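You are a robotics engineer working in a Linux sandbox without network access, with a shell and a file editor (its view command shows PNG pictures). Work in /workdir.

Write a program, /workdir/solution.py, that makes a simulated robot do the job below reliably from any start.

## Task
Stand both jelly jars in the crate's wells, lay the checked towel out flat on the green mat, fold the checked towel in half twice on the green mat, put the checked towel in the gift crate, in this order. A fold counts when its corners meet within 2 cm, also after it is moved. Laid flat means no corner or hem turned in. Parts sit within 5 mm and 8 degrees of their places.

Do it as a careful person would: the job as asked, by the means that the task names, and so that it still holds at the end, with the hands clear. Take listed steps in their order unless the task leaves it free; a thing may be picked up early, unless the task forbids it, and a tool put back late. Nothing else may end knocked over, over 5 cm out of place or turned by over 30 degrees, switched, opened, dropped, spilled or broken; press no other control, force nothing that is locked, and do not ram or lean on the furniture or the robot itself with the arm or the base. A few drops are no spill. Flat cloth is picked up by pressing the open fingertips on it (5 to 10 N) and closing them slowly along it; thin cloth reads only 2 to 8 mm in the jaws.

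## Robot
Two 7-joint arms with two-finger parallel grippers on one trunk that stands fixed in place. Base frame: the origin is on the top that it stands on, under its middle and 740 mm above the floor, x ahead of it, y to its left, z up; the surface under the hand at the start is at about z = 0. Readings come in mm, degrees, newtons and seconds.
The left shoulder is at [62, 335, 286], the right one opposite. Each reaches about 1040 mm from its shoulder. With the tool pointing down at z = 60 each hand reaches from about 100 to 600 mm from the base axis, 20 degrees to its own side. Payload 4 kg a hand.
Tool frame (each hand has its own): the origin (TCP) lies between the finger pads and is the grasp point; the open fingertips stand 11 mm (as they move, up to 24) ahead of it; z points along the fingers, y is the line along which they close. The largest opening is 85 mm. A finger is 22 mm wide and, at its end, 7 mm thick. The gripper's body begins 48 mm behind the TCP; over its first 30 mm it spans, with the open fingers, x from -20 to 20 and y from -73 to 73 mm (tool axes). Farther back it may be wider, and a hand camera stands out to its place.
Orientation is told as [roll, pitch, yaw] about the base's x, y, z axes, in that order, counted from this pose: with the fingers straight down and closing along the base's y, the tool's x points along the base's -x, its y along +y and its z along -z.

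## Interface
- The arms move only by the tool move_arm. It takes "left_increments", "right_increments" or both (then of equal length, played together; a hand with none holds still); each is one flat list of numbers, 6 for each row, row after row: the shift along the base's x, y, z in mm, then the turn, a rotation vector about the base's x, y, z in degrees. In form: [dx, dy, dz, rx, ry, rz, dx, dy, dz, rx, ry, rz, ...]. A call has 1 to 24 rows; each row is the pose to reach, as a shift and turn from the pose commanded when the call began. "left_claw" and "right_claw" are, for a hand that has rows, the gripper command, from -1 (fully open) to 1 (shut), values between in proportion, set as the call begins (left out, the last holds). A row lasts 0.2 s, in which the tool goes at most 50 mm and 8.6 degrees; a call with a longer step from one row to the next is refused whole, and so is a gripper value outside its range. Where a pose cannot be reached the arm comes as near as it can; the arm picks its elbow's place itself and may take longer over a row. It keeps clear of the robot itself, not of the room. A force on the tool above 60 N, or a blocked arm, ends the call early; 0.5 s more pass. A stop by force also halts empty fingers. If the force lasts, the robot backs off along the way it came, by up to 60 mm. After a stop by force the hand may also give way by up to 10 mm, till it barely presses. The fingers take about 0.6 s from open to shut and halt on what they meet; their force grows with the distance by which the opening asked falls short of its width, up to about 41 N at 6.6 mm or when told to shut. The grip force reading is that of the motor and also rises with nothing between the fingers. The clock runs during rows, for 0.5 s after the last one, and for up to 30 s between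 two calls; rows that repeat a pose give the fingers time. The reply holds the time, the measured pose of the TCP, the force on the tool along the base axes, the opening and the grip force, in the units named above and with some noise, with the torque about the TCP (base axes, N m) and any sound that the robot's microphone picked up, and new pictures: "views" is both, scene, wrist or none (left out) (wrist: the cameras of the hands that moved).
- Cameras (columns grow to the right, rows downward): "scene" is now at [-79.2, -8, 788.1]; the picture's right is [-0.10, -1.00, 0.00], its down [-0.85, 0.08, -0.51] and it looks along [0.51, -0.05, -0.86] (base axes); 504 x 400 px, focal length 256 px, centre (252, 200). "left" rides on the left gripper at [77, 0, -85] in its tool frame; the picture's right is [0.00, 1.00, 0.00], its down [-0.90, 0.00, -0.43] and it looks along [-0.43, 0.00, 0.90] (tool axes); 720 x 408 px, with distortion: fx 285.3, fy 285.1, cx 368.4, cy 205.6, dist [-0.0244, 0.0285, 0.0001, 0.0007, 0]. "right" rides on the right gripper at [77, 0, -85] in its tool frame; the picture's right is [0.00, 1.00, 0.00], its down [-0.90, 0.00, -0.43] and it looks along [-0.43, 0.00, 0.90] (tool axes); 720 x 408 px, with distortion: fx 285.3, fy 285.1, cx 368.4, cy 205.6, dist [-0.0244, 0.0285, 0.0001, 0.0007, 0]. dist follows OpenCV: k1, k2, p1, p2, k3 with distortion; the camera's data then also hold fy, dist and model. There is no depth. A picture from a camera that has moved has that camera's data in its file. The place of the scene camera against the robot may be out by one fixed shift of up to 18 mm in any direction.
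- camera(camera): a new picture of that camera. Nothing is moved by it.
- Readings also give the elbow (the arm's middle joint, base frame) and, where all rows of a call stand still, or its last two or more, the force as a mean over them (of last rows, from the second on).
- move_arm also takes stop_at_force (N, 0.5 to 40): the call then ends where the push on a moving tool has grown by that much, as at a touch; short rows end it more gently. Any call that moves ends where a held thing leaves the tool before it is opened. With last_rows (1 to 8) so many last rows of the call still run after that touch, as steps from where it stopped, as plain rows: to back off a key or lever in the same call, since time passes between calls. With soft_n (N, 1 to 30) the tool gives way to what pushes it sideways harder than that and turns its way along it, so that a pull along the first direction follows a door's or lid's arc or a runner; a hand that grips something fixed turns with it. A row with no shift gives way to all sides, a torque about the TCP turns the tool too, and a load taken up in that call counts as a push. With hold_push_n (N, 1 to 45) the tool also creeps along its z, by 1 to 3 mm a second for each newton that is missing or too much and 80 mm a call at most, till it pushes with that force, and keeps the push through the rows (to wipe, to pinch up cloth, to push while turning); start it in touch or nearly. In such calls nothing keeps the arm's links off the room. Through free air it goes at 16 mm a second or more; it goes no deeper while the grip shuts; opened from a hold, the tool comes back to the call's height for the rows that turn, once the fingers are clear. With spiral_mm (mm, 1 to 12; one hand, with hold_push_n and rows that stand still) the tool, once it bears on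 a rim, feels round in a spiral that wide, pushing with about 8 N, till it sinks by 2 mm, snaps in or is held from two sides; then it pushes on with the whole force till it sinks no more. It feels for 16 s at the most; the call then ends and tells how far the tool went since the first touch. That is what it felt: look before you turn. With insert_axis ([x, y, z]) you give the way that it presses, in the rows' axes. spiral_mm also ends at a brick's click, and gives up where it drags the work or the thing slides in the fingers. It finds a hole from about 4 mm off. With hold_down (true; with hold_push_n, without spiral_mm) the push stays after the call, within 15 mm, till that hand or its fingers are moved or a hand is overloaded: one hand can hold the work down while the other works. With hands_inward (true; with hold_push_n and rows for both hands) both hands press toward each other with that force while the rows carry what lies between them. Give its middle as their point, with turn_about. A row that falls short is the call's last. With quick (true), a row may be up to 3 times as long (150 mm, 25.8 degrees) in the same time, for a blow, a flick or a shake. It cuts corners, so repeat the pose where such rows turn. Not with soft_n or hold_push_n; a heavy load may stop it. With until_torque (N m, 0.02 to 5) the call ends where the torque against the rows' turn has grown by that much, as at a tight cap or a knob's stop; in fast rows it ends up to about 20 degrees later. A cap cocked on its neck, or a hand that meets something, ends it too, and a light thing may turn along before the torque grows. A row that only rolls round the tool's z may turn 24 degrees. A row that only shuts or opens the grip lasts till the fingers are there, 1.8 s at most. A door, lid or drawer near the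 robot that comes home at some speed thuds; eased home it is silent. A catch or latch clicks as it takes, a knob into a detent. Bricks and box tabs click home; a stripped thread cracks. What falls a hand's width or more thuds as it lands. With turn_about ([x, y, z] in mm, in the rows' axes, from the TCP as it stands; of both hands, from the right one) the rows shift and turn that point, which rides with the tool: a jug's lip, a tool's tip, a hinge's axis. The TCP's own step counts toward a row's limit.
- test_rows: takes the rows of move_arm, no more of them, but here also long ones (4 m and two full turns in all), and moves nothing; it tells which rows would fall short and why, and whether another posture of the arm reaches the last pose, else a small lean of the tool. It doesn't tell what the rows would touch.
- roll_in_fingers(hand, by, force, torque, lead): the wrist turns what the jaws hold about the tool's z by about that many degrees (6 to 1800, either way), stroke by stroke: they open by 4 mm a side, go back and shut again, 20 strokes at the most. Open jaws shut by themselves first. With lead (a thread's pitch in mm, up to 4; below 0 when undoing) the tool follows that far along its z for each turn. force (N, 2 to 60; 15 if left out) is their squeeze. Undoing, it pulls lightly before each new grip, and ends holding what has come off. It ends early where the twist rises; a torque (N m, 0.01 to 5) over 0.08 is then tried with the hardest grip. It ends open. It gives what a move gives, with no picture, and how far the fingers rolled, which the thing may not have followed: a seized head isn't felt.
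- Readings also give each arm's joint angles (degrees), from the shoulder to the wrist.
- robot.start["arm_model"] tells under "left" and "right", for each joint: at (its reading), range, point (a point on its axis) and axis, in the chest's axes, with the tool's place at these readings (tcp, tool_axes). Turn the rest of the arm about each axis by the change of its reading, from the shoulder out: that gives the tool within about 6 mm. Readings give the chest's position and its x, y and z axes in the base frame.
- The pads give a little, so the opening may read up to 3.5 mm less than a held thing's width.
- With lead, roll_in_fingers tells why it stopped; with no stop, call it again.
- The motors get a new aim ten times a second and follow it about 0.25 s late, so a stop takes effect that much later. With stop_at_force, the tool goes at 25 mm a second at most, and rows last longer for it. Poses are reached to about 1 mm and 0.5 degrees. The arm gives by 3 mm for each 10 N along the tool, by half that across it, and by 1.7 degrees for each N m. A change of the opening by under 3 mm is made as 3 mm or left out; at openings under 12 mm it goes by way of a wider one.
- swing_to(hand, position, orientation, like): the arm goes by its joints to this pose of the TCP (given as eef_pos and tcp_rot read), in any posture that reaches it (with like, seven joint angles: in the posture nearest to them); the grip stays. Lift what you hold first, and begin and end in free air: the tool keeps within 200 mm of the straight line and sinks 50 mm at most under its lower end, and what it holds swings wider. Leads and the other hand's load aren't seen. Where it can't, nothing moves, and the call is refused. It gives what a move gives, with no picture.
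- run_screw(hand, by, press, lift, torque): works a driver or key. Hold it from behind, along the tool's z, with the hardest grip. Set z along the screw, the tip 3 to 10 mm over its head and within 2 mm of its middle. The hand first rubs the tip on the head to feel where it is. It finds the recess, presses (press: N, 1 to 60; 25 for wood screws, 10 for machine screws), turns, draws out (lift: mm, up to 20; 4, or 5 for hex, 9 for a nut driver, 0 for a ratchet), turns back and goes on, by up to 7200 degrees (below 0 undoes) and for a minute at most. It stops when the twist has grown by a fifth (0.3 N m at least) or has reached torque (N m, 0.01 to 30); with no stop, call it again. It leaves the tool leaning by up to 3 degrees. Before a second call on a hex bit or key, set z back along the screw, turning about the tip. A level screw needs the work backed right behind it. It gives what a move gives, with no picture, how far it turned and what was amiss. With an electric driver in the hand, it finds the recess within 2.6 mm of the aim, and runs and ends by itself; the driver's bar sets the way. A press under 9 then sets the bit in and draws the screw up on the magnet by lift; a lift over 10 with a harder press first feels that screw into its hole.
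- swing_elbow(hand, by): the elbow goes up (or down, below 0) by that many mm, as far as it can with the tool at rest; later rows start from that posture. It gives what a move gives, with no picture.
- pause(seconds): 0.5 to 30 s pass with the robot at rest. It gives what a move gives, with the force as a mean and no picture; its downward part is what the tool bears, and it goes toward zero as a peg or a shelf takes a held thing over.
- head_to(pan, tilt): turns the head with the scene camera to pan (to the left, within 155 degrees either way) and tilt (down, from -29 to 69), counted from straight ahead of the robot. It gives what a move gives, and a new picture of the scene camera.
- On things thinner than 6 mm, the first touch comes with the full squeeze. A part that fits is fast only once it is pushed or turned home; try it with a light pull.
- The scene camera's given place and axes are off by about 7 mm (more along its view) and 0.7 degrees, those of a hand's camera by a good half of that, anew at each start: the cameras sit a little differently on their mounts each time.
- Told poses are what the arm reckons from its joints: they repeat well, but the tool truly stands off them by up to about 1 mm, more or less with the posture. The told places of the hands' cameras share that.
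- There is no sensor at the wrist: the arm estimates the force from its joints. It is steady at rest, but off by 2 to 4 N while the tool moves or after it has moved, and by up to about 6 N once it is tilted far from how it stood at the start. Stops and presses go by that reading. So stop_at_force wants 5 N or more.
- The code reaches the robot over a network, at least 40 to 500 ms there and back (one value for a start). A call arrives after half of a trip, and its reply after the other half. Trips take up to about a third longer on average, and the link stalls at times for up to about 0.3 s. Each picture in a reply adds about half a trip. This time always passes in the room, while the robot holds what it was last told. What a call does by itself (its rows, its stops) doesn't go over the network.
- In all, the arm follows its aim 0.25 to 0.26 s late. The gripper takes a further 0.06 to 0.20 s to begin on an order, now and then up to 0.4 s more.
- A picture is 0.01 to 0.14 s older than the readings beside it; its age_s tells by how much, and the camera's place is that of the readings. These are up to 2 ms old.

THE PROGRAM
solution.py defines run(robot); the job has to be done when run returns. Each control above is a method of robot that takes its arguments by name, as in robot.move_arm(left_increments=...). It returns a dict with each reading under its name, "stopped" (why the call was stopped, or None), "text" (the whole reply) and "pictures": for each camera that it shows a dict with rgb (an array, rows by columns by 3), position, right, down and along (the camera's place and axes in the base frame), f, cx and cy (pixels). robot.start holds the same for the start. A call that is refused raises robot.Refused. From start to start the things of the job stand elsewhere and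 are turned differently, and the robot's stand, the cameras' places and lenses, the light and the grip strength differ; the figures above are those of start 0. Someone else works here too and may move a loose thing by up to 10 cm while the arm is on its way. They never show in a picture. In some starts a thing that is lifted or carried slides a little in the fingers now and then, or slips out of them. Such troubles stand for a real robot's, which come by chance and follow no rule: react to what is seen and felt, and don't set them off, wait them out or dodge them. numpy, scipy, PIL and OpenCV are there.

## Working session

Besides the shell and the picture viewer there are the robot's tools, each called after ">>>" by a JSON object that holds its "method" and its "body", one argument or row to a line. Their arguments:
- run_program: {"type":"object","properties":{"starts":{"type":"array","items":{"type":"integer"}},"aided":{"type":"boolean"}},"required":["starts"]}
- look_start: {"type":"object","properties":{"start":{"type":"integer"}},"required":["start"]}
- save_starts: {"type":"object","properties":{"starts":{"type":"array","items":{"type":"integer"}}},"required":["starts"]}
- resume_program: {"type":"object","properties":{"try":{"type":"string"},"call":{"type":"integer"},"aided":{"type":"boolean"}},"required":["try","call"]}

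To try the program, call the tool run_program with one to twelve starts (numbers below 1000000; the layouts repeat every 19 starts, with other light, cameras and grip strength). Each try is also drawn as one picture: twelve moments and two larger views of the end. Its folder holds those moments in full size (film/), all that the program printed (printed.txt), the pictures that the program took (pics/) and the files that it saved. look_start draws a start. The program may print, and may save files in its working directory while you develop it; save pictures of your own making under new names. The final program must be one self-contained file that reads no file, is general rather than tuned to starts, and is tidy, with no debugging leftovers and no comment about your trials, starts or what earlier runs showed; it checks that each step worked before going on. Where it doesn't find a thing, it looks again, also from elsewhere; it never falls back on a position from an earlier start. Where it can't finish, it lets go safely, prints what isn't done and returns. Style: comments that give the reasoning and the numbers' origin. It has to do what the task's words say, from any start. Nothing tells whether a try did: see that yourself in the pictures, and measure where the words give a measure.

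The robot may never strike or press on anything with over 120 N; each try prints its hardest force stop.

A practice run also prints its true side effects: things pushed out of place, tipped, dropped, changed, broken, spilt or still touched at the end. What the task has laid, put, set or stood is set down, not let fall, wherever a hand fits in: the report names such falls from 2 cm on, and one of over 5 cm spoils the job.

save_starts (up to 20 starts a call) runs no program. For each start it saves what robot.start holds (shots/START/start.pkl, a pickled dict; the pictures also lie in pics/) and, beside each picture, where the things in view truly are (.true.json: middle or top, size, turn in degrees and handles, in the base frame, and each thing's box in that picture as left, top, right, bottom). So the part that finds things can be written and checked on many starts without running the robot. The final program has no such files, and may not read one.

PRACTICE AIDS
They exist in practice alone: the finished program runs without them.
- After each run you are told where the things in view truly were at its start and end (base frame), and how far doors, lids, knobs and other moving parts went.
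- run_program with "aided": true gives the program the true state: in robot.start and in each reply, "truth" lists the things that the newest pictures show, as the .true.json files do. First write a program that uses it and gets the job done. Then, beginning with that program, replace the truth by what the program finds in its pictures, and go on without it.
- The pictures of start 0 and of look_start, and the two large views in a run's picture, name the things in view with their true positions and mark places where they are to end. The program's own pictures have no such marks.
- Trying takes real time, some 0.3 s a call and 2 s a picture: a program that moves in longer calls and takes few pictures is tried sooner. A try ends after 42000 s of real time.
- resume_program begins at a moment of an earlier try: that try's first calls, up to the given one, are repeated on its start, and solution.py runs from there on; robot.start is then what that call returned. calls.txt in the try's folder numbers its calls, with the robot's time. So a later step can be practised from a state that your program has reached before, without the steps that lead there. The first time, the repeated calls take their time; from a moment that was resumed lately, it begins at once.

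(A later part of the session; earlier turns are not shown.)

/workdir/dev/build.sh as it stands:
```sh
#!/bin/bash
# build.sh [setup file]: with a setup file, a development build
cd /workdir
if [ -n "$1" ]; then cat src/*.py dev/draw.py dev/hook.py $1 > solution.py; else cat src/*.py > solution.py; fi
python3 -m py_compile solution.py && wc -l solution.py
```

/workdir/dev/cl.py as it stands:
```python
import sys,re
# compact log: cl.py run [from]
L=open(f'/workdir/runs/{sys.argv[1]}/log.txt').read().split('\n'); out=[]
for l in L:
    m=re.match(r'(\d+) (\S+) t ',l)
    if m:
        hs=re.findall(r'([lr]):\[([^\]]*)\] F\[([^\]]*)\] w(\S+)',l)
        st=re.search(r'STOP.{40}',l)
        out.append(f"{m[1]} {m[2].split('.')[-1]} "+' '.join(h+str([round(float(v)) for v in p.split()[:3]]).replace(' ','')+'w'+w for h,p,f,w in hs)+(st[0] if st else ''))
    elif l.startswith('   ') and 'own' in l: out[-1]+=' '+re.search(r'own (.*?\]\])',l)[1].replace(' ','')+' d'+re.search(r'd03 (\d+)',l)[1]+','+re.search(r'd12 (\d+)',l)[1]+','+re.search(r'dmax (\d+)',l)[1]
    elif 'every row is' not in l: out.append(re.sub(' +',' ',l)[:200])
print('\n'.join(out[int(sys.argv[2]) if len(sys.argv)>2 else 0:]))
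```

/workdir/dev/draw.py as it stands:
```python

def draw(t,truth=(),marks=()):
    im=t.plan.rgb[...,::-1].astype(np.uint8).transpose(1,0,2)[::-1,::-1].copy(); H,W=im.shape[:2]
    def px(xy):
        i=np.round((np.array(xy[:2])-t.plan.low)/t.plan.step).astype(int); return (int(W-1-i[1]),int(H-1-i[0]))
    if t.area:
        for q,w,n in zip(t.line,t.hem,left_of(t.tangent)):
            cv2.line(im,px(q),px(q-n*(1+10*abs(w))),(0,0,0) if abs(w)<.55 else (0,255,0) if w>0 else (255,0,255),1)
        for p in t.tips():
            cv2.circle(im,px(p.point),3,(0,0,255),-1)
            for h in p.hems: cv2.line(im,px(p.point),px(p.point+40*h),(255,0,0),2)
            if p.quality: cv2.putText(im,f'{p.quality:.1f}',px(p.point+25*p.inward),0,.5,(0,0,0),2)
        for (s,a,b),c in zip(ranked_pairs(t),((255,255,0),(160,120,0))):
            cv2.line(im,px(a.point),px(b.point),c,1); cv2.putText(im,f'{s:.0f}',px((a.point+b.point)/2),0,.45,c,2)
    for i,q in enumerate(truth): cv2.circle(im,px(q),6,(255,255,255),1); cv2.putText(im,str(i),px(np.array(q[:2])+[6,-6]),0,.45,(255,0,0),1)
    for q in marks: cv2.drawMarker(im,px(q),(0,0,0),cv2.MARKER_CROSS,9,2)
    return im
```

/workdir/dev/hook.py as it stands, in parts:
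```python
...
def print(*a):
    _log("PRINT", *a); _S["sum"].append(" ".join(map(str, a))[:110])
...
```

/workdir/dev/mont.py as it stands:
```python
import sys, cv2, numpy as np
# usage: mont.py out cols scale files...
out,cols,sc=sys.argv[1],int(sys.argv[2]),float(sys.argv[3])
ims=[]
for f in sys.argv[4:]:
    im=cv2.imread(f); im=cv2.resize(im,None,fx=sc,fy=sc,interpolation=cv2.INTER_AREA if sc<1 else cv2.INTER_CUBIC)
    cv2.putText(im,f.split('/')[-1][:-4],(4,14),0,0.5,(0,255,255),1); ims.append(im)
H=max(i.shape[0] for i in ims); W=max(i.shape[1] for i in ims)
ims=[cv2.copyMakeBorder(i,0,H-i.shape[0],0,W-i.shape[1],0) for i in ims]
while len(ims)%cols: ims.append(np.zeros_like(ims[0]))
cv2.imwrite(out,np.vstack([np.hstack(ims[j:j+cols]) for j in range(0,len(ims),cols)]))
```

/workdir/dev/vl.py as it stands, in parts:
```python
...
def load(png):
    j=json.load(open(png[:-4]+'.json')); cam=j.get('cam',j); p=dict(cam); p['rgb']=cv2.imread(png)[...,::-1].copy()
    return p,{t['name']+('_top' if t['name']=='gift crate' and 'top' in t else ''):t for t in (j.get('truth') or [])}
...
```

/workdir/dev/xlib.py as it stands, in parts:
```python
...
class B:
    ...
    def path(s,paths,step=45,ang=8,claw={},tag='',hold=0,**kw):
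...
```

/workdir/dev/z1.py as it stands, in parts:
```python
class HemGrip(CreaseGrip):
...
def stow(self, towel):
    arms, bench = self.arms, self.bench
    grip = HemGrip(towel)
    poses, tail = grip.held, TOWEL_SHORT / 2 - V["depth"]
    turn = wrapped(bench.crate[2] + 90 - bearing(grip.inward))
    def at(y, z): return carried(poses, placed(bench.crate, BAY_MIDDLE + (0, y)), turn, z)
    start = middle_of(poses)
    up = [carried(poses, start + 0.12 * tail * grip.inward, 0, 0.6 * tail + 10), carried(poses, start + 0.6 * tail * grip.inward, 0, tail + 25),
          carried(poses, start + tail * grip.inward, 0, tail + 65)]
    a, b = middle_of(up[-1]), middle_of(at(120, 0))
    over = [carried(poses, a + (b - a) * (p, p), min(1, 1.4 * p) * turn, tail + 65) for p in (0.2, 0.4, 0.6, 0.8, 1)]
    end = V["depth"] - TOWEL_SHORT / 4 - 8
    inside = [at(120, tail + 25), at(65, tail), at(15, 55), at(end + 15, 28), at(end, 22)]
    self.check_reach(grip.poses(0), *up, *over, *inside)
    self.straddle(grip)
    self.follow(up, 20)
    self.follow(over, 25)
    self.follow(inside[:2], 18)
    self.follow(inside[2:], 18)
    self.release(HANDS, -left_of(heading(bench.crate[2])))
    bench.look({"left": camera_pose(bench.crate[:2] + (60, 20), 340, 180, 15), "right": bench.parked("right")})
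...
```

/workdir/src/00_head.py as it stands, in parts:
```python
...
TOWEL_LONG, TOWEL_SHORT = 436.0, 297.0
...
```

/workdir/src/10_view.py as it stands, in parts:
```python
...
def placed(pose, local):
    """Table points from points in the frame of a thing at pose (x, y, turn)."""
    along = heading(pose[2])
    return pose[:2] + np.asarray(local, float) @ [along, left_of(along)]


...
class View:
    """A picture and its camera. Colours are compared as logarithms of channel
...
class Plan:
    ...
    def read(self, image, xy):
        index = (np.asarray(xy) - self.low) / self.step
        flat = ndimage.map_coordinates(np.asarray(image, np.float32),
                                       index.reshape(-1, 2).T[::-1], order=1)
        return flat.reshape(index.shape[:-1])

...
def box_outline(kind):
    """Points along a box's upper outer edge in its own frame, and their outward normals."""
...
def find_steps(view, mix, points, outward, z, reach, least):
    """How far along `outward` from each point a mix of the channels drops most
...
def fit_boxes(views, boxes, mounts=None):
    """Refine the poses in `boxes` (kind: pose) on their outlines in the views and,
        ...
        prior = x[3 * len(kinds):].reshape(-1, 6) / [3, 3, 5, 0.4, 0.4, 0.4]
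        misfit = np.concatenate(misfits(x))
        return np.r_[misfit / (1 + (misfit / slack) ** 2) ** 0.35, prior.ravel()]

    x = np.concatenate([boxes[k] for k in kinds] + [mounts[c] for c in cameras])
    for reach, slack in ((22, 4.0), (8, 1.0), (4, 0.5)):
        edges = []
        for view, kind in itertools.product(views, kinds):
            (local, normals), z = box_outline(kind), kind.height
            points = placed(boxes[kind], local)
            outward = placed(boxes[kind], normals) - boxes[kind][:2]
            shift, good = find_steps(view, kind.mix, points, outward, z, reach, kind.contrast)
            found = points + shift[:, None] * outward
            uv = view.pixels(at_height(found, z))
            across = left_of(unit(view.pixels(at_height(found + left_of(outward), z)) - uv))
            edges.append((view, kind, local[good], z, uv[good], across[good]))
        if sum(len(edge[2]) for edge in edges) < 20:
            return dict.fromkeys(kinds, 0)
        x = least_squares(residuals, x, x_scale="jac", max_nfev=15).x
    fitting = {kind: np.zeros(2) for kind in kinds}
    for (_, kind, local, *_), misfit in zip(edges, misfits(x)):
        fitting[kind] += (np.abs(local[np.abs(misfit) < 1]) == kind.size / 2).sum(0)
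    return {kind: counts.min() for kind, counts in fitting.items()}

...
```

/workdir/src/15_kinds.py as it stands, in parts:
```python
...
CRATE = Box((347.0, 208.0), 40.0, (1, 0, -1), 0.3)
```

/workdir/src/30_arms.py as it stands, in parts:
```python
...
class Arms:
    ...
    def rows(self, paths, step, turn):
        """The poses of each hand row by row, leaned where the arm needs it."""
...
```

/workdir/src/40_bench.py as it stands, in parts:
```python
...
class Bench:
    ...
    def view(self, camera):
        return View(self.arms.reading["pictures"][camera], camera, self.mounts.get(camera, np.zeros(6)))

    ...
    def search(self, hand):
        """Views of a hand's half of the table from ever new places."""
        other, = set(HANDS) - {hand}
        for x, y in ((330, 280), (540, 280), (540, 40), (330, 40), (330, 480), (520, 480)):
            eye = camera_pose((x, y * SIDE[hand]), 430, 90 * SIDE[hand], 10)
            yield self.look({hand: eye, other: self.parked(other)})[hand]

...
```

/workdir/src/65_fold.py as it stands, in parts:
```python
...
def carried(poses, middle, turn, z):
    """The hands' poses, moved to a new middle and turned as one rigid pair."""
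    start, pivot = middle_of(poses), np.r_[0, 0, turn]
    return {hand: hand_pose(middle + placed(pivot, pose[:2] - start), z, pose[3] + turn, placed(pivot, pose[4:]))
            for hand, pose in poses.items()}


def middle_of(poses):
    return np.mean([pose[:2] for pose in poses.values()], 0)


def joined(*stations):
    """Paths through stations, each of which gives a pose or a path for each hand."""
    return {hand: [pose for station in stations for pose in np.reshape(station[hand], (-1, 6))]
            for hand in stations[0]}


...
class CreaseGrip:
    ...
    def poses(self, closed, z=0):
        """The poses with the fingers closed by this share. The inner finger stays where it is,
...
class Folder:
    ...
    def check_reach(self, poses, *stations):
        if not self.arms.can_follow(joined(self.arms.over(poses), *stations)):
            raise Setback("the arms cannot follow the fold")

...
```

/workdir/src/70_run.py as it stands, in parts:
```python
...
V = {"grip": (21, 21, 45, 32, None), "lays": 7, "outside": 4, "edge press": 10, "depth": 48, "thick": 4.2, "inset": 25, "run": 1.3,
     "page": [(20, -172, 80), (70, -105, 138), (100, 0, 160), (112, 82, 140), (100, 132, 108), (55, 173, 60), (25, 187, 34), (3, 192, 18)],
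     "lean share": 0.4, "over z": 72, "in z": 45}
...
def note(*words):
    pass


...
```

```bash
cd /workdir; python3 dev/cl.py 032_start5
```

```text
2 look l[420,200,259]w85.2 r[384,-274,221]w85.2
TOWEL 2 area 0.25 open 0.26 top 22.0 own [[456, -44, 15], [442, -42, 11], [450, -41, 12], [451, -45, 9]] d03 8 d12 8 d01 15 d23 5 dmax 15
NOTE quad [[317.0, -258.0], [463.0, -259.0], [460.0, -39.0], [306.0, -41.0]] sides [146. 220. 153.8 217. ] lacking [1.8 4.4 3.5 2.6] area 0.998
3 test left hand would fall short: row 18 (row 18: the arm would meet the other arm; short by 21.0 mm and 0.0 degrees; another posture of the arm reaches the last pose)
right hand would fall short: row 18 (row 18: the arm would meet the other arm; short by 21.0 mm an
Traceback (most recent call last):
 File "solution.py", line 1481, in run
 _run(_Proxy(robot))
 ~~~~^^^^^^^^^^^^^^^
 File "solution.py", line 1526, in _run
 folder = Folder(cloth); folder.stow(folder.look())
 ~~~~~~~~~~~^^^^^^^^^^^^^^^
 File "solution.py", line 1514, in stow
 self.check_reach(grip.poses(0), *up, *over, *inside)
 ~~~~~~~~~~~~~~~~^^^^^^^^^^^^^^^^^^^^^^^^^^^^^^^^^^^^
 File "solution.py", line 1275, in check_reach
 raise Setback("the arms cannot follow the fold")
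<run_path>.Setback: the arms cannot follow the fold
```

```bash
cd /workdir; python3 - <<'EOF'
s=open('dev/z1.py').read()
s=s.replace("""    a, b = middle_of(up[-1]), middle_of(at(120, 0))
    over = [carried(poses, a + (b - a) * (p, p), min(1, 1.4 * p) * turn, tail + 65) for p in (0.2, 0.4, 0.6, 0.8, 1)]
    end = V["depth"] - TOWEL_SHORT / 4 - 8
    inside = [at(120, tail + 25), at(65, tail), at(15, 55), at(end + 15, 28), at(end, 22)]
    self.check_reach(grip.poses(0), *up, *over, *inside)
""","""    for y0 in (120, 100, 85, 70):
        a, b = middle_of(up[-1]), middle_of(at(y0, 0))
        over = [carried(poses, a + (b - a) * (p, p), min(1, 1.4 * p) * turn, tail + 65) for p in (0.2, 0.4, 0.6, 0.8, 1)]
        end = V["depth"] - TOWEL_SHORT / 4 - 8
        inside = [at(y0, tail + 25), at(y0 - 45, tail - 10), at(5, 50), at(end + 15, 28), at(end, 22)]
        if y0 == 120: note(np.c_[tuple(arms.rows(joined(arms.over(grip.poses(0)), *up, *over, *inside), 120, 60).values())][15:20])
        try: self.check_reach(grip.poses(0), *up, *over, *inside); break
        except Setback: pass
    else: return
""")
open('dev/z1.py','w').write(s)
EOF
dev/build.sh dev/z1.py
```

```text
1535 solution.py
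```

>>> {"method": "resume_program", "body": {
  "try": "031_start5",
  "call": 124,
  "aided": true
}}

```text
start 5: the program ran to its end; ended at 314 s after 2 calls; force stops 0; side effects: none; picture: runs/033_start5/film.png
truly, at the start (base frame, mm): cactus jelly jar middle [276.0, 435.0, 41.0], turned -103.0 degrees; cactus jelly jar middle [405.0, 373.0, 41.0], turned 177.0 degrees; checked towel middle [578.0, -328.0, 23.0], its own corners [[662.0, -442.0, 20.0], [566.0, -426.0, 1.0], [465.0, -234.0, 9.0], [634.0, -407.0, 37.0]], 21% lying open; green mat top [285.0, -220.0, 2.0], turned 90.0 degrees; gift crate top [269.0, 185.0, 5.0], turned 90.0 degrees; gift crate middle [303.0, 185.0, 20.0], turned 90.0 degrees
truly, at the end (base frame, mm): cactus jelly jar middle [445.0, 251.0, 46.0], turned -126.0 degrees; cactus jelly jar middle [446.0, 116.0, 46.0], turned 170.0 degrees; checked towel middle [389.0, -146.0, 6.0], its own corners [[456.0, -44.0, 15.0], [442.0, -42.0, 11.0], [450.0, -41.0, 12.0], [451.0, -45.0, 9.0]], 26% lying open; green mat top [285.0, -220.0, 2.0], turned 90.0 degrees; gift crate top [272.0, 185.0, 5.0], turned 90.0 degrees; gift crate middle [306.0, 185.0, 20.0], turned 90.0 degrees
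0.25 | ned(arms.over(grip.poses(0)), *up, *over, *inside), 120, 60).values())][15:20])
                  ~~~~^^^^^^^^^^^^^^^^^^^^^^^^^^^^^^^^^^^^^^^^^^^^^^^^^^^^^^^^^^^^^^^^^^^^^^^^^^^^^^^^^^^^^^^^^^^^^^^^^^^^^^^^^
  File "solution.py", line 1436, in note
    if a[0] == "towel":
       ^^^^^^^^^^^^^^^
ValueError: The truth value of an array with more than one element is ambiguous. Use a.any() or a.all()
 | sim 314s wall 6s
```

```bash
cd /workdir; python3 dev/cl.py 033_start5 3
```

```text
Traceback (most recent call last):
 File "solution.py", line 1481, in run
 _run(_Proxy(robot))
 ~~~~^^^^^^^^^^^^^^^
 File "solution.py", line 1530, in _run
 folder = Folder(cloth); folder.stow(folder.look())
 ~~~~~~~~~~~^^^^^^^^^^^^^^^
 File "solution.py", line 1515, in stow
 if y0 == 120: note(np.c_[tuple(arms.rows(joined(arms.over(grip.poses(0)), *up, *over, *inside), 120, 60).values())][15:20])
 ~~~~^^^^^^^^^^^^^^^^^^^^^^^^^^^^^^^^^^^^^^^^^^^^^^^^^^^^^^^^^^^^^^^^^^^^^^^^^^^^^^^^^^^^^^^^^^^^^^^^^^^^^^^^^
 File "solution.py", line 1436, in note
 if a[0] == "towel":
 ^^^^^^^^^^^^^^^
ValueError: The truth value of an array with more than one element is ambiguous. Use a.any() or a.all()
```

```bash
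cd /workdir; sed -i 's/note(np.c_\[/note("rows", np.c_[/' dev/z1.py; grep -n 'note(' dev/z1.py; dev/build.sh dev/z1.py
```

```text
25:        if y0 == 120: note("rows", np.c_[tuple(arms.rows(joined(arms.over(grip.poses(0)), *up, *over, *inside), 120, 60).values())][15:20])
1535 solution.py
```

>>> {"method": "resume_program", "body": {
  "try": "031_start5",
  "call": 124,
  "aided": true
}}

```text
start 5: the program ran to its end; ended at 354 s after 20 calls; force stops 0; side effects: none; picture: runs/034_start5/film.png
truly, at the start (base frame, mm): cactus jelly jar middle [276.0, 435.0, 41.0], turned -103.0 degrees; cactus jelly jar middle [405.0, 373.0, 41.0], turned 177.0 degrees; checked towel middle [578.0, -328.0, 23.0], its own corners [[662.0, -442.0, 20.0], [566.0, -426.0, 1.0], [465.0, -234.0, 9.0], [634.0, -407.0, 37.0]], 21% lying open; green mat top [285.0, -220.0, 2.0], turned 90.0 degrees; gift crate top [269.0, 185.0, 5.0], turned 90.0 degrees; gift crate middle [303.0, 185.0, 20.0], turned 90.0 degrees
truly, at the end (base frame, mm): cactus jelly jar middle [445.0, 251.0, 46.0], turned -126.0 degrees; cactus jelly jar middle [446.0, 116.0, 46.0], turned 170.0 degrees; checked towel middle [232.0, 203.0, 19.0], its own corners [[368.0, 121.0, 6.0], [225.0, 203.0, 9.0], [145.0, 222.0, 12.0], [150.0, 190.0, 24.0]], 25% lying open; green mat top [285.0, -220.0, 2.0], turned 90.0 degrees; gift crate top [272.0, 185.0, 5.0], turned 90.0 degrees; gift crate middle [306.0, 185.0, 20.0], turned 90.0 degrees; press lever middle [190.0, 530.0, 25.0], turned 180.0 degrees; press lid middle [348.0, 565.0, 21.0], turned 90.0 degrees
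0.25 | sim 354s wall 435s
```

```bash
cd /workdir; python3 dev/cl.py $(ls runs | tail -1) 3
```

```text
NOTE rows [[ 367.6 213.9 171.5 180.1 0. 0. 192.1 213.6 171.5 -179.9 0. 0. ]
 [ 359.5 305.1 171.5 180.1 0. 0. 184.1 304.7 171.5 -179.9 0. 0. ]
 [ 359.5 305.1 131.5 180.1 0. 0. 184.1 304.7 131.5 -179.9 0. 0. ]
 [ 359.6 260.1 96.5 180.1 0. 0. 184.1 259.7 96.5 -179.9 0. 0. ]
 [ 359.7 190.1 50. 180.1 0. 0. 184.3 189.7 50. -179.9 0. 0. ]]
3 test left hand would fall short: row 18 (row 18: the arm would meet the other arm; short by 30.0 mm and 0.0 degrees; another posture of the arm reaches the last pose)
5 straddle l[441,-62,140]w46.5 r[442,-237,140]w46.5
6 straddle l[441,-60,70]w46.5 r[443,-237,70]w46.5
7 straddle l[440,-62,9]w46.5 r[442,-237,9]w46.5
8 straddle l[440,-62,3]w46.5 r[443,-237,2]w46.8 [[456,-44,16],[442,-42,11],[449,-41,13],[451,-46,10]] d8,7,15
9 straddle l[435,-62,4]w35.5 r[440,-237,4]w36.5
10 straddle l[432,-62,5]w25.2 r[434,-236,5]w25.2
11 straddle l[425,-62,6]w15.5 r[426,-236,5]w14.0
12 straddle l[417,-62,6]w13.2 r[420,-236,6]w8.5 [[425,-49,32],[414,-45,21],[415,-45,20],[416,-52,15]] d19,1,19
13 straddle l[421,-60,20]w12.8 r[423,-238,21]w7.2 [[430,-48,46],[421,-50,31],[422,-47,27],[430,-55,15]] d32,5,32
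14 stow l[311,-62,172]w12.8 r[314,-240,172]w7.2 [[316,-47,196],[397,-192,34],[402,-217,28],[410,-224,16]] d269,26,269
15 stow l[359,285,172]w12.5 r[184,284,171]w6.5 [[373,280,197],[232,198,32],[158,202,37],[150,180,23]] d300,74,300
16 stow l[360,239,96]w12.5 r[185,239,97]w6.5 [[374,234,121],[226,210,18],[145,238,23],[151,190,24]] d247,86,249
17 stow l[359,145,22]w12.5 r[184,146,22]w6.5 [[373,139,46],[225,203,9],[145,221,12],[149,189,24]] d231,82,245
18 release l[360,137,22]w36.5 r[184,137,22]w36.5
19 release l[360,137,141]w36.5 r[184,136,139]w36.5 [[368,121,6],[225,203,9],[145,222,12],[150,190,24]] d229,82,245
20 look l[320,205,215]w85.2 r[420,-379,260]w85.2 [[368,121,6],[225,203,9],[145,222,12],[150,190,24]] d229,82,245
```

```bash
cd /workdir; R=runs/034_start5; ls $R | head -40 | tr '\n' ' '; python3 dev/mont.py view/a.png 2 0.9 $R/p008_straddle_left.png $R/p008_straddle_right.png $R/p012_straddle_left.png $R/p012_straddle_right.png $R/p013_straddle_left.png $R/p014_stow_right.png
```

```text
calls.txt film film.png log.txt p002_look_left.json p002_look_left.png p002_look_right.json p002_look_right.png p008_straddle_left.json p008_straddle_left.png p008_straddle_right.json p008_straddle_right.png p012_straddle_left.json p012_straddle_left.png p012_straddle_right.json p012_straddle_right.png p013_straddle_left.json p013_straddle_left.png p013_straddle_right.json p013_straddle_right.png p014_stow_left.json p014_stow_left.png p014_stow_right.json p014_stow_right.png p015_stow_left.json p015_stow_left.png p015_stow_right.json p015_stow_right.png p016_stow_left.json p016_stow_left.png p016_stow_right.json p016_stow_right.png p017_stow_left.json p017_stow_left.png p017_stow_right.json p017_stow_right.png p019_release_left.json p019_release_left.png p019_release_right.json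 p019_release_right.png 
```

View /workdir/view/a.png

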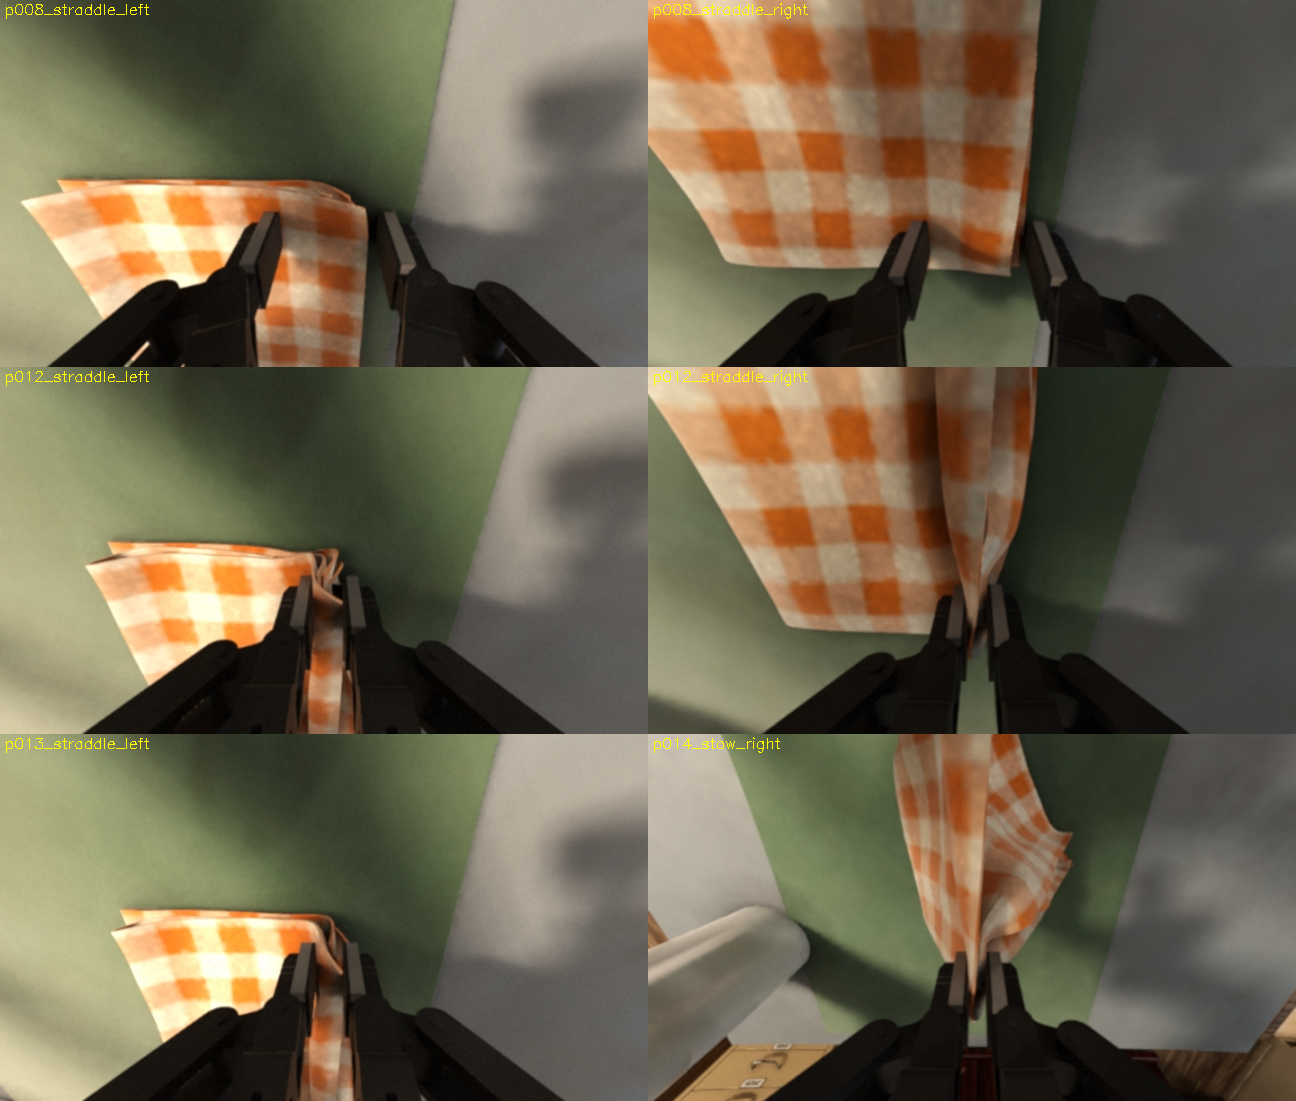

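```bash
cd /workdir; ls runs | tr '\n' ' '; echo; for d in runs/006_*; do echo "$d: $(tail -1 $d/printed.txt | cut -c1-330)"; done; nproc; free -g | head -2
```

```text
002_start0 003_start0 003_start7 004_start1 004_start14 004_start16 004_start2 004_start6 004_start8 005_start0 005_start1 005_start10 005_start11 005_start14 005_start15 005_start3 005_start4 005_start5 005_start6 005_start7 005_start9 006_start0 006_start1 006_start10 006_start11 006_start14 006_start15 006_start3 006_start4 006_start5 006_start6 006_start7 006_start9 007_start5 008_start5 009_start5 010_start5 011_start5 012_start5 013_start5 014_start5 015_start5 016_start5 017_start5 018_start0 019_start5 020_start5 021_start5 022_start5 023_start5 024_start5 025_start5 026_start5 027_start5 028_start5 029_start5 030_start5 031_start5 032_start5 033_start5 034_start5 
runs/006_start0:  | sim 199s wall 1193s
runs/006_start1: k1 v1 | Trying a jar again: stopped in row 4 (left hand): it sank and bears again, or is held from two sides; the comm | Trying a jar again: stopped in row 4 (left hand): it sank and bears again, or is held from two sides; the comm | Not done: a jar is not in its well | sim 104s wall 335s
runs/006_start10: k10 v0 | Trying a jar again: stopped in row 4 (left hand): it sank and bears again, or is held from two sides; the comm | Not done: a jar is not in its well | sim 96s wall 303s
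runs/006_start11: k11 v4 | Trying a jar again: stopped in row 4 (left hand): it sank and bears again, or is held from two sides; the comm | Trying a jar again: stopped in row 4 (left hand): it sank and bears again, or is held from two sides; the comm | Not done: a jar is not in its well | sim 100s wall 313s
runs/006_start14:  | sim 279s wall 924s
runs/006_start15: k15 v1 | Trying a jar again: stopped in row 4 (left hand): it sank and bears again, or is held from two sides; the comm | Trying a jar again: stopped in row 4 (left hand): it sank and bears again, or is held from two sides; the comm | Trying a jar again: the jar is not where it was seen | Trying a jar again: the jar is not where
runs/006_start3:  | sim 87s wall 274s
runs/006_start4: k4 v2 | Trying a jar again: stopped in row 4 (left hand): it sank and bears again, or is held from two sides; the comm | Trying a jar again: the jar is not where it was seen | Trying a jar again: the left hand fell short | Not done: the left hand fell short | sim 141s wall 472s
runs/006_start5: k5 v5 | Trying a jar again: stopped in row 4 (left hand): it sank and bears again, or is held from two sides; the comm | Trying a jar again: stopped in row 4 (left hand): it sank and bears again, or is held from two sides; the comm | 0.20 | 0.45 | 0.50 | 0.39 | 0.47 | 0.97 | 0.97 | Not done: the towel does not lie flat | sim 315
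runs/006_start6: k6 v5 | Trying a jar again: stopped in row 4 (left hand): it sank and bears again, or is held from two sides; the comm | Trying a jar again: stopped in row 5 (left hand): the held thing left the tool; the commanded pose is now the  | Trying a jar again: stopped in row 4 (left hand): it sank and bears again, or is held from two s
runs/006_start7: k7 v3 | Trying a jar again: stopped in row 4 (left hand): it sank and bears again, or is held from two sides; the comm | Trying a jar again: the left hand fell short | Not done: the left hand fell short | sim 86s wall 286s
runs/006_start9: k9 v3 | Trying a jar again: stopped in row 4 (left hand): it sank and bears again, or is held from two sides; the comm | Trying a jar again: stopped in row 4 (left hand): it sank and bears again, or is held from two sides; the comm | Trying a jar again: the jar is not where it was seen | Trying a jar again: the jar is not where 
2
               total        used        free      shared  buff/cache   available
Mem:               3           0           3           0           0           3
```

```bash
cd /workdir; grep -v "^[0-9]* test" runs/006_start5/log.txt | sed -n 1,32p | sed 's/ \+/ /g; s/q\[[^]]*\]//g' | cut -c1-190; grep -h "NOTE seat" runs/006_*/log.txt | sed 's/ \+/ /g' | cut -c1-110 | head -30; for d in runs/005_*; do echo "$d: $(tail -1 $d/printed.txt | cut -c1-170)"; done
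```

```text
start 5 {'grip': (12, 12, 45, 36, None), 'fold grip': (12, 12, 45, 36, None), 'over': 0, 'spin': 0, 'release z': 7, 'release w': 24, 'second grip': (55, 26, 90, 40, None), 'second over': 0, 
1 survey.look t 2.0 {'left_claw': -1.0, 'right_claw': -1.0} l:[420.7 270. 340.9 -0.2 21.9 -0.2] F[0.6, 0.0, -0.6] w85.2 r:[ 421.2 -270.5 341.2 -0.2 22. 0.1] F[-3.6, -0.2, 3.4] w85.2
2 survey.look t 7.8 {'left_claw': -1.0, 'right_claw': -1.0} l:[391.2 203.4 271.7 159.6 -4.8 -0. ] F[-0.9, 0.9, -0.2] w85.2 r:[ 398.9 -280.3 271.7 -159.1 -4.8 0.1] F[-2.7, 0.6, 0.0] w85.2
3 survey.look t 9.4 {'left_claw': -1.0, 'right_claw': -1.0} l:[386.8 194.3 262.6 180.2 -8.3 -0.2] F[0.6, 0.6, -1.4] w85.2 r:[ 395.4 -281.1 262.2 -179.8 -7.9 0.2] F[-2.8, 0.8, 2.1] w85.2
NOTE survey [np.float64(145.0), np.float64(70.0)] [ 285. -219.8 0.1] [302.8 185.6 0.1] {'left': array([2.3, 2.8, 5.6, 0.3, 0.2, 0.4]), 'right': array([-0.3, -0.5, 4.7, -0.1, -0.5, 0.5])}
4 take_stock.look t 13.4 {'left_claw': -1.0, 'right_claw': -1.0} l:[400.1 246.8 298.1 180.1 -11.8 0.3] F[-0.6, -1.2, -1.3] w85.2 r:[ 420.2 -379.8 260.1 -90.2 -0.2 -0.1] F[-1.8, -0.2, -1.1] w
5 search.look t 17.7 {'left_claw': -1.0, 'right_claw': -1.0} l:[330.3 336.6 310.5 89.8 -0.3 10.1] F[-0.5, 0.3, -0.2] w85.2 r:[ 420.2 -379.9 260. -89.9 0.2 -0.1] F[-1.0, -1.4, 0.0] w85.2
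6 stand_both.pick t 22.0 {'left_claw': -1.0} l:[404.8 373.4 159.9 186.3 -0.1 0.2] F[-0.3, 1.7, 1.2] w85.2
7 stand_both.pick t 23.4 {'left_claw': -1.0} l:[401.6 375.5 85.5 186.8 0.3 -0.3] F[0.1, -0.4, 0.3] w85.2
8 stand_both.pick t 26.1 {'stop_at_force': 12} l:[405.5 372.2 41.1 186.3 -0.3 0.2] F[0.9, 0.2, 1.1] w85.2
9 stand_both.pick t 27.9 {'left_claw': 1.0} l:[405.3 372.1 41.1 186.4 -0.3 0.3] F[1.2, -1.3, 0.9] w55.2
10 stand_both.seat t 28.9 l:[405. 371.8 95.1 186.4 -0.2 0.2] F[-0.8, 1.2, -3.5] w55.2
11 stand_both.seat t 31.5 l:[441. 119.9 95.8 179.9 -0.2 0.3] F[-0.1, 0.6, -2.8] w55.2
12 stand_both.seat t 33.2 l:[439.9 117.6 93.7 180.4 -0.2 0.3] F[-0.8, 1.0, -2.2] w55.2
NOTE seat 0 crate [308.8 184.3 0.1] held [-0.5 -1. ]
13 stand_both.seat t 35.1 {'stop_at_force': 8} STOP stopped in row 4 (left hand): the force on the tool changed l:[444.1 117.9 77.9 179.9 -0.2 0.3] F[-2.7, -0.1, 0.5] w55.2
14 stand_both.seat t 40.1 {'hold_push_n': 8, 'spiral_mm': 8, 'insert_axis': [0, 0, -1]} STOP stopped in row 4 (left hand): it sank and bears again, or is l:[446.1 116.7 46.1 179.8 -1.9 0.5] 
PRINT Trying a jar again: stopped in row 4 (left hand): it sank and bears again, or is held from two sides; the commanded pose is now the measured one
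15 stand_both t 42.0 {'left_claw': -1.0} l:[446.1 116.6 46. 179.8 -1.9 0.5] F[-1.9, -0.3, -1.0] w85.2
16 take_stock.look t 44.6 {'left_claw': -1.0, 'right_claw': -1.0} l:[405.7 244.6 298.3 180. -12.1 -0. ] F[0.6, 0.5, -0.7] w85.2 r:[ 420.2 -379.9 260. -89.9 0.2 -0.1] F[-0.7, -1.6, 0.0] w85.2
17 search.look t 48.9 {'left_claw': -1.0, 'right_claw': -1.0} l:[330.6 337.1 310. 90. 0. 10. ] F[0.5, 0.0, 0.2] w85.2 r:[ 420.3 -379.9 260. -89.9 -0.3 -0.1] F[-1.4, -1.4, -0.1] w85.2
18 stand_both.pick t 53.6 {'left_claw': -1.0} l:[273.2 433.9 160.2 205. 4.8 2. ] F[1.0, 0.0, -0.2] w85.2
19 stand_both.pick t 55.7 {'left_claw': -1.0} l:[274.8 434.7 259.7 205. 4.3 2.4] F[-0.6, 0.3, -1.0] w85.2
20 stand_both.pick t 57.5 {'left_claw': -1.0} l:[274. 432.7 86.4 204.9 4.7 2.1] F[-1.3, 1.2, -0.7] w85.2
21 stand_both.pick t 60.2 {'stop_at_force': 12} l:[276. 432.4 40.7 204.4 4.6 2. ] F[-0.6, 0.6, 0.9] w85.2
22 stand_both.pick t 62.0 {'left_claw': 1.0} l:[275.9 432.5 40.9 204.4 4.6 2. ] F[-0.5, 0.8, 0.2] w55.5
23 stand_both.seat t 63.0 l:[274.9 432.9 94.9 204.4 4.6 2. ] F[0.0, 0.5, -4.0] w55.5
24 stand_both.seat t 65.6 l:[440.4 253. 95.3 180.4 5. -0.2] F[-1.2, 0.7, -2.0] w55.5
25 stand_both.seat t 67.4 l:[440.7 252.2 92.4 180.4 5.1 -0.2] F[-1.5, 0.3, -2.3] w55.5
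NOTE seat 1 crate [313.6 184.4 0.4] held [-0.8 0. ]
26 stand_both.seat t 69.2 {'stop_at_force': 8} STOP stopped in row 4 (left hand): the force on the tool changed l:[446.4 253.5 79.9 180.9 5. 0.3] F[-1.6, -0.7, -0.7] w55.5
27 stand_both.seat t 74.9 {'hold_push_n': 8, 'spiral_mm': 8, 'insert_axis': [0, 0, -1]} STOP stopped in row 4 (left hand): it sank and bears again, or is l:[443.8 251.2 45.7 180.7 5.1 -0. ] 
NOTE seat 0 crate [308.4 184.5 0. ] held []
NOTE seat 1 crate [308.9 185.1 -0.1] held [0. 1.2]
NOTE seat 0 crate [309.6 183.7 -0.1] held [ 1. -0.2]
NOTE seat 1 crate [310.6 184.4 -0. ] held [-0.2 0. ]
NOTE seat 0 crate [302.1 85. -0.1] held [ 1.2 -0.3]
NOTE seat 1 crate [310.1 84.8 -0. ] held [0.2 0.2]
NOTE seat 0 crate [259.2 134.4 0. ] held []
NOTE seat 1 crate [264.8 135.6 0.2] held []
NOTE seat 0 crate [261.6 135.6 -0.1] held []
NOTE seat 0 crate [263.6 135.6 -0.2] held []
NOTE seat 0 crate [267.1 135.9 0.5] held []
NOTE seat 0 crate [270.9 133.9 0.8] held []
NOTE seat 0 crate [272.8 133.8 0.9] held []
NOTE seat 0 crate [273.5 133.3 0.9] held []
NOTE seat 0 crate [273.4 132.9 1.2] held []
NOTE seat 0 crate [308.6 182.6 0.1] held []
NOTE seat 1 crate [313.4 183.8 0.1] held []
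NOTE seat 1 crate [318. 188.1 -0.5] held []
NOTE seat 1 crate [323.4 191.8 -3.3] held []
NOTE seat 0 crate [309.8 184.2 -0.1] held [ 0. -1.]
NOTE seat 0 crate [309.6 134.5 0. ] held [-1.5 -0.2]
NOTE seat 0 crate [318.3 131.6 0.7] held []
NOTE seat 0 crate [308.8 184.3 0.1] held [-0.5 -1. ]
NOTE seat 1 crate [313.6 184.4 0.4] held [-0.8 0. ]
NOTE seat 0 crate [307.3 183.8 0.2] held [ 0.8 -3. ]
NOTE seat 1 crate [312.1 180.4 0.8] held []
NOTE seat 1 crate [315.6 181.1 0.3] held []
NOTE seat 0 crate [310.8 135.3 -0.1] held [-0.2 -0.8]
NOTE seat 0 crate [309.2 184.7 -0.1] held [ 1. -0.8]
NOTE seat 1 crate [312.5 184.5 0.2] held [-0.8 0.2]
runs/005_start0: lay 2 0.27 [[379, -401, 8], [222, -417, 9], [374, -393, 3], [413, -376, 12]]
runs/005_start1: lay 2 0.35 [[388, -348, 3], [199, -428, 11], [493, -541, -7], [446, -383, 3]]
runs/005_start10: lay 2 0.43 [[427, -526, 3], [152, -510, 3], [481, -448, 3], [511, -431, 28]]
runs/005_start11: lay 2 0.77 [[368, -457, 3], [93, -426, 3], [116, -36, 15], [351, -138, 8]]
runs/005_start14: lay 2 0.42 [[380, -461, 8], [98, -462, 6], [421, -440, 3], [530, -378, 1]]
runs/005_start15: lay 2 0.27 [[631, -387, 1], [460, -430, 3], [286, -393, 3], [423, -397, 3]]
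runs/005_start3: lay 2 0.89 [[439, -374, 3], [149, -379, 3], [167, -7, 9], [423, 27, 3]]
runs/005_start4: lay 2 0.37 [[413, -495, 16], [168, -473, 4], [444, -417, 3], [455, -286, 3]]
runs/005_start5: lay 2 0.72 [[419, -355, 3], [150, -414, 16], [256, -14, 9], [293, 8, 7]]
runs/005_start6: lay 2 0.34 [[257, -495, 3], [439, -450, 16], [420, -337, 3], [452, -402, 29]]
runs/005_start7: lay 2 0.41 [[321, -246, 3], [170, -422, 32], [151, -66, 24], [400, -109, 12]]
runs/005_start9: lay 2 0.27 [[419, 18, 8], [311, -18, 4], [421, 62, 8], [400, 84, 1]]
```

```bash
cd /workdir; python3 dev/mont.py view/a.png 4 0.45 $(ls runs/006_start5/p*seat_left.png | head -2) $(ls runs/006_start1/p*seat_left.png | head -1) $(ls runs/006_start5/p*pick_left.png | head -1) $(ls runs/006_start5/p*look_left.png | head -4); cat runs/006_start5/p*seat_left.json | head -c 1500
```

```text
{"cam": {"position": [516.3, 118.8, 201.7], "right": [0.0057, -1.0, 0.0054], "down": [-0.9044, -0.0029, 0.4265], "along": [-0.4264, -0.0073, -0.9044], "f": 285.3, "cx": 368.4, "cy": 205.6, "fy": 285.1, "dist": [-0.0244, 0.0285, 0.0001, 0.0007, 0.0], "model": "radial", "age_s": 0.046}, "truth": [{"name": "cactus jelly jar", "centre": [276.0, 435.0, 41.0], "size": [56.0, 56.0, 82.0], "yaw": -103.0, "tilt": 0, "foot_top_z": [0.0, 82.0]}, {"name": "cactus jelly jar", "centre": [439.0, 117.0, 94.0], "size": [56.0, 56.0, 82.0], "yaw": 171.0, "tilt": 0, "foot_top_z": [53.0, 135.0]}, {"name": "checked towel", "centre": [578.0, -328.0, 23.0], "corners": [[658.0, -276.0, 27.0], [465.0, -234.0, 9.0], [478.0, -337.0, 19.0], [662.0, -442.0, 20.0]], "top_z": 62.0, "own_corners": [[662.0, -442.0, 20.0], [566.0, -426.0, 1.0], [465.0, -234.0, 9.0], [634.0, -407.0, 37.0]], "lies_open": 0.21}, {"name": "green mat", "top": [285.0, -220.0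, 2.0], "size": [530.0, 380.0], "yaw": 90.0}, {"name": "gift crate", "top": [269.0, 185.0, 5.0], "size": [196.0, 267.0], "yaw": 90.0}, {"name": "gift crate", "centre": [303.0, 185.0, 20.0], "size": [208.0, 347.0, 40.0], "yaw": 90.0, "tilt": 0, "foot_top_z": [0.0, 40.0]}]}{"cam": {"position": [526.5, 252.6, 193.1], "right": [0.0054, -1.0, -0.0049], "down": [-0.8615, -0.0072, 0.5077], "along": [-0.5077, 0.0014, -0.8616], "f": 285.3, "cx": 368.4, "cy": 205.6, "fy": 285.1, "dist": [-0.0244, 0.0285, 0.0001, 0.0007, 0.0], "model": "radial", "age_s": 0.047}, "truth": [{
```

View /workdir/view/a.png

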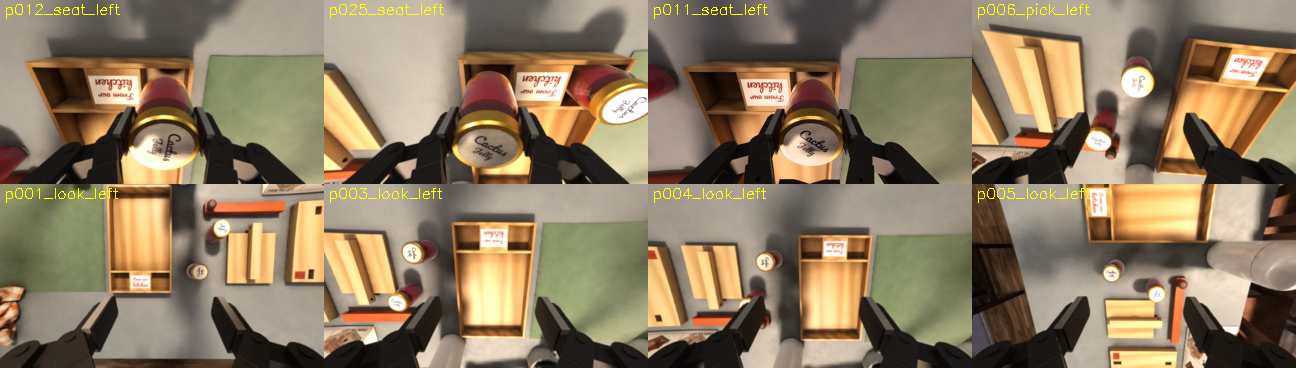

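```bash
cd /workdir; grep -H -B2 "STOP.*left the\|STOP.*held thing" runs/00[2-6]_*/log.txt | grep -v "hold_push" | sed 's/ \+/ /g; s/q\[[^]]*\]//g; s/runs.//; s/.log.txt//' | cut -c1-200 | head -20; cat dev/tcal2.py | head -30; cat dev/vl.py
```

```text
006_start0-21 stand_both.pick t 54.9 {'left_claw': 1.0} l:[442. 355.7 40.4 183. -0. -0. ] F[-1.2, -0.3, 0.4] w55.8
006_start0-22 stand_both.seat t 56.0 l:[442.5 355.5 95.2 183. 0. -0.1] F[-0.6, -0.3, -5.1] w55.8
006_start0:23 stand_both.seat t 57.4 STOP stopped in row 3 (left hand): the held thing left the tool; l:[438.5 252. 93.6 180.2 0. -0.1] F[-1.4, 1.5, -0.8] w15.2
--
006_start6-24 stand_both.pick t 61.4 {'left_claw': 1.0} l:[206.5 346.1 41.1 184. 21.4 1.7] F[-0.6, -0.8, 0.8] w56.1
006_start6-25 stand_both.seat t 62.5 l:[206.3 346.1 95.8 184. 21.4 1.5] F[0.2, 1.4, -3.5] w56.1
006_start6:26 stand_both.seat t 64.1 STOP stopped in row 5 (left hand): the held thing left the tool; l:[355.8 282.8 94.7 181.7 21.5 0.6] F[-0.7, 0.9, -0.6] w0.0
import sys,time,json,glob; sys.path.insert(0,'/workdir/dev')
exec(''.join(open(f).read() for f in sorted(glob.glob('/workdir/src/[01]*.py'))))
from vl import load
np.set_printoptions(precision=2,suppress=True,linewidth=200)
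k=int(sys.argv[1])
T=json.load(open(f'/workdir/shots/{k}/pics/000_scene.true.json'))['things']
M=[t for t in T if t['name']=='green mat'][0]['top'][:2]; C=[t for t in T if t['name']=='gift crate' and 'centre' in t][0]['centre'][:2]
L=lambda n,c: View(load(f'/workdir/runs/004_start{k}/pics/{n:03d}_{c}.png')[0],c)
boxes={MAT:np.array([*M,0]),CRATE:np.array([*C,0])}; mounts={'left':np.zeros(6),'right':np.zeros(6)}
views=[L(n,c) for n in (0,1,3) for c in('left','right')]
f=fit_boxes(views,boxes,mounts); print(mounts)
ims=[]
for v in views:
    im=cv2.resize(v.rgb[...,::-1].astype(np.uint8),None,fx=1.4,fy=1.4)
    for kind in boxes:
        local,n=box_outline(kind); z=kind.height; P=placed(boxes[kind],local); o=placed(boxes[kind],n)-boxes[kind][:2]
        s,g=find_steps(v,kind.mix,P,o,z,8,kind.contrast)
        for a,b in zip(v.pixels(at_height(P,z))[g],v.pixels(at_height(P+5*s[:,None]*o,z))[g]):
            cv2.line(im,tuple(((a+.5)*1.4).astype(int)),tuple(((b+.5)*1.4).astype(int)),(255,0,255),1)
    cv2.polylines(im,[(f*1.4).astype(np.int32) for f in FINGER_SHADOWS],True,(0,255,255))
    ims.append(im)
cv2.imwrite('/workdir/view/a.png',np.vstack([np.hstack(ims[i:i+2]) for i in (0,2,4)]))
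import json, cv2, numpy as np, glob
def load(png):
    j=json.load(open(png[:-4]+'.json')); cam=j.get('cam',j); p=dict(cam); p['rgb']=cv2.imread(png)[...,::-1].copy()
    return p,{t['name']+('_top' if t['name']=='gift crate' and 'top' in t else ''):t for t in (j.get('truth') or [])}
def project(p,X):
    R=np.array([p['right'],p['down'],p['along']]); c=(X-np.array(p['position']))@R.T
    x,y=c[...,0]/c[...,2],c[...,1]/c[...,2]; k=p.get('dist') or [0]*5; r=x*x+y*y; g=1+k[0]*r+k[1]*r*r+k[4]*r**3
    u=x*g+2*k[2]*x*y+k[3]*(r+2*x*x); v=y*g+k[2]*(r+2*y*y)+2*k[3]*x*y
    return np.stack([p['f']*u+p['cx'],p.get('fy',p['f'])*v+p['cy']],-1)
def rect(p,x0,x1,y0,y1,z,res=1.):
    xs=np.arange(x1,x0,-res); ys=np.arange(y1,y0,-res); X=np.stack(np.broadcast_arrays(xs[:,None],ys[None],z),-1).astype(float)
    uv=project(p,X).astype(np.float32); return cv2.remap(p['rgb'],uv[...,0],uv[...,1],cv2.INTER_CUBIC)
```

```bash
cd /workdir; python3 - <<'EOF'
s=open('src/10_view.py').read()
s=s.replace("""            (local, normals), z = box_outline(kind), kind.height
            points = placed(boxes[kind], local)
            outward = placed(boxes[kind], normals) - boxes[kind][:2]
            shift, good = find_steps(view, kind.mix, points, outward, z, reach, kind.contrast)
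""","""            local, normals = box_outline(kind)
            points = placed(boxes[kind], local)
            outward = placed(boxes[kind], normals) - boxes[kind][:2]
            # Where the camera sees a wall from outside, the outline is that wall's foot.
            z = kind.height * (((view.place[:2] - points) * outward).sum(1) < 0)
            shift, good = find_steps(view, kind.mix, points, outward, z[:, None], reach, kind.contrast)
""")
s=s.replace("edges.append((view, kind, local[good], z, uv[good], across[good]))","edges.append((view, kind, local[good], z[good], uv[good], across[good]))")
open('src/10_view.py','w').write(s)
EOF
cat > dev/tseat.py <<'EOF'
import sys,json,glob,re; sys.path.insert(0,'/workdir/dev')
exec(''.join(open(f).read() for f in sorted(glob.glob('/workdir/src/[01]*.py'))))
from vl import load
np.set_printoptions(precision=1,suppress=True,linewidth=200)
for d in sorted(glob.glob('/workdir/runs/%s_*'%sys.argv[1])):
    L=open(d+'/log.txt').read(); m=re.search(r"'left': array\((\[.*?\])",L)
    if not m: continue
    mount=np.array(eval(m[1])); out=[]
    for f in sorted(glob.glob(d+'/p*seat_left.png'))[:3]+sorted(glob.glob(d+'/p004_look_left.png')):
        p,T=load(f); c=T['gift crate']; true=np.array([*c['centre'][:2],c['yaw']-90.])
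        b={CRATE:true+(3,-2,.3)}; n=fit_boxes([View(p,'left',mount)],b)[CRATE]; out.append(f'{b[CRATE]-true}n{n:.0f}'.replace('  ',' '))
    print(d[-7:],*out)
EOF
python3 dev/tseat.py 006; python3 dev/mont.py view/a.png 4 0.55 runs/006_start5/t0*.png
```

```text
_start0 [-1.5 -0.1 0. ]n16 [-0.8 1.3 -0. ]n15 [-0.7 0.5 0.1]n33
_start1 [-11.2 -1.1 -0.3]n12 [-0.4 -0.7 -0. ]n19 [-0.4 -0.6 -0.1]n31
start10 [-11.4  0.2 -0.1]n16 [-11.5 -0.  -0.1]n14 [-0.2 0.3 -0. ]n46
start11 [-1.4 -0.2 -0. ]n20 [0.4 1. 0.3]n23 [-0.5 1.1 0. ]n40
start14 [-1.  0.8 -0.1]n23 [-1.1 0.6 -0.2]n23 [-1.1 0.9 -0.5]n23 [ 0.8 1.5 -0.2]n30
start15 [-2.1 -2.  0.1]n15 [-1.2 -1.  0.1]n17 [-1.2 -0.5 0.5]n23 [-0.2 0.2 0.1]n30
_start3 [-0.9 -1.2 -0.1]n22 [-3.5 -0.7 1.7]n10 [0.3 0.7 0. ]n37
_start4 [-11.7 -0.4  0.1]n15 [-10.1 -0.5 -0.3]n15 [-0.5 0.  0. ]n46
_start5 [-1.5 -0.8 0.1]n22 [-0.7 0.3 0.4]n13 [-0.2 0.7 0.1]n25
_start6 [-2.2 -1.6 0.3]n22 [-1.4 -1.6 -0. ]n23 [-1.2 -1.9 0.5]n23 [-1.6 -0.6 0.4]n46
_start7 [-0.4 0.4 -0.2]n23 [ 0.2 0.8 -0. ]n46
_start9 [-1.9 -0.3 -0.1]n23 [-1.5 0.5 0.3]n23 [-1.7 0.2 -0.4]n17 [-0.8 0.4 -0. ]n34
```

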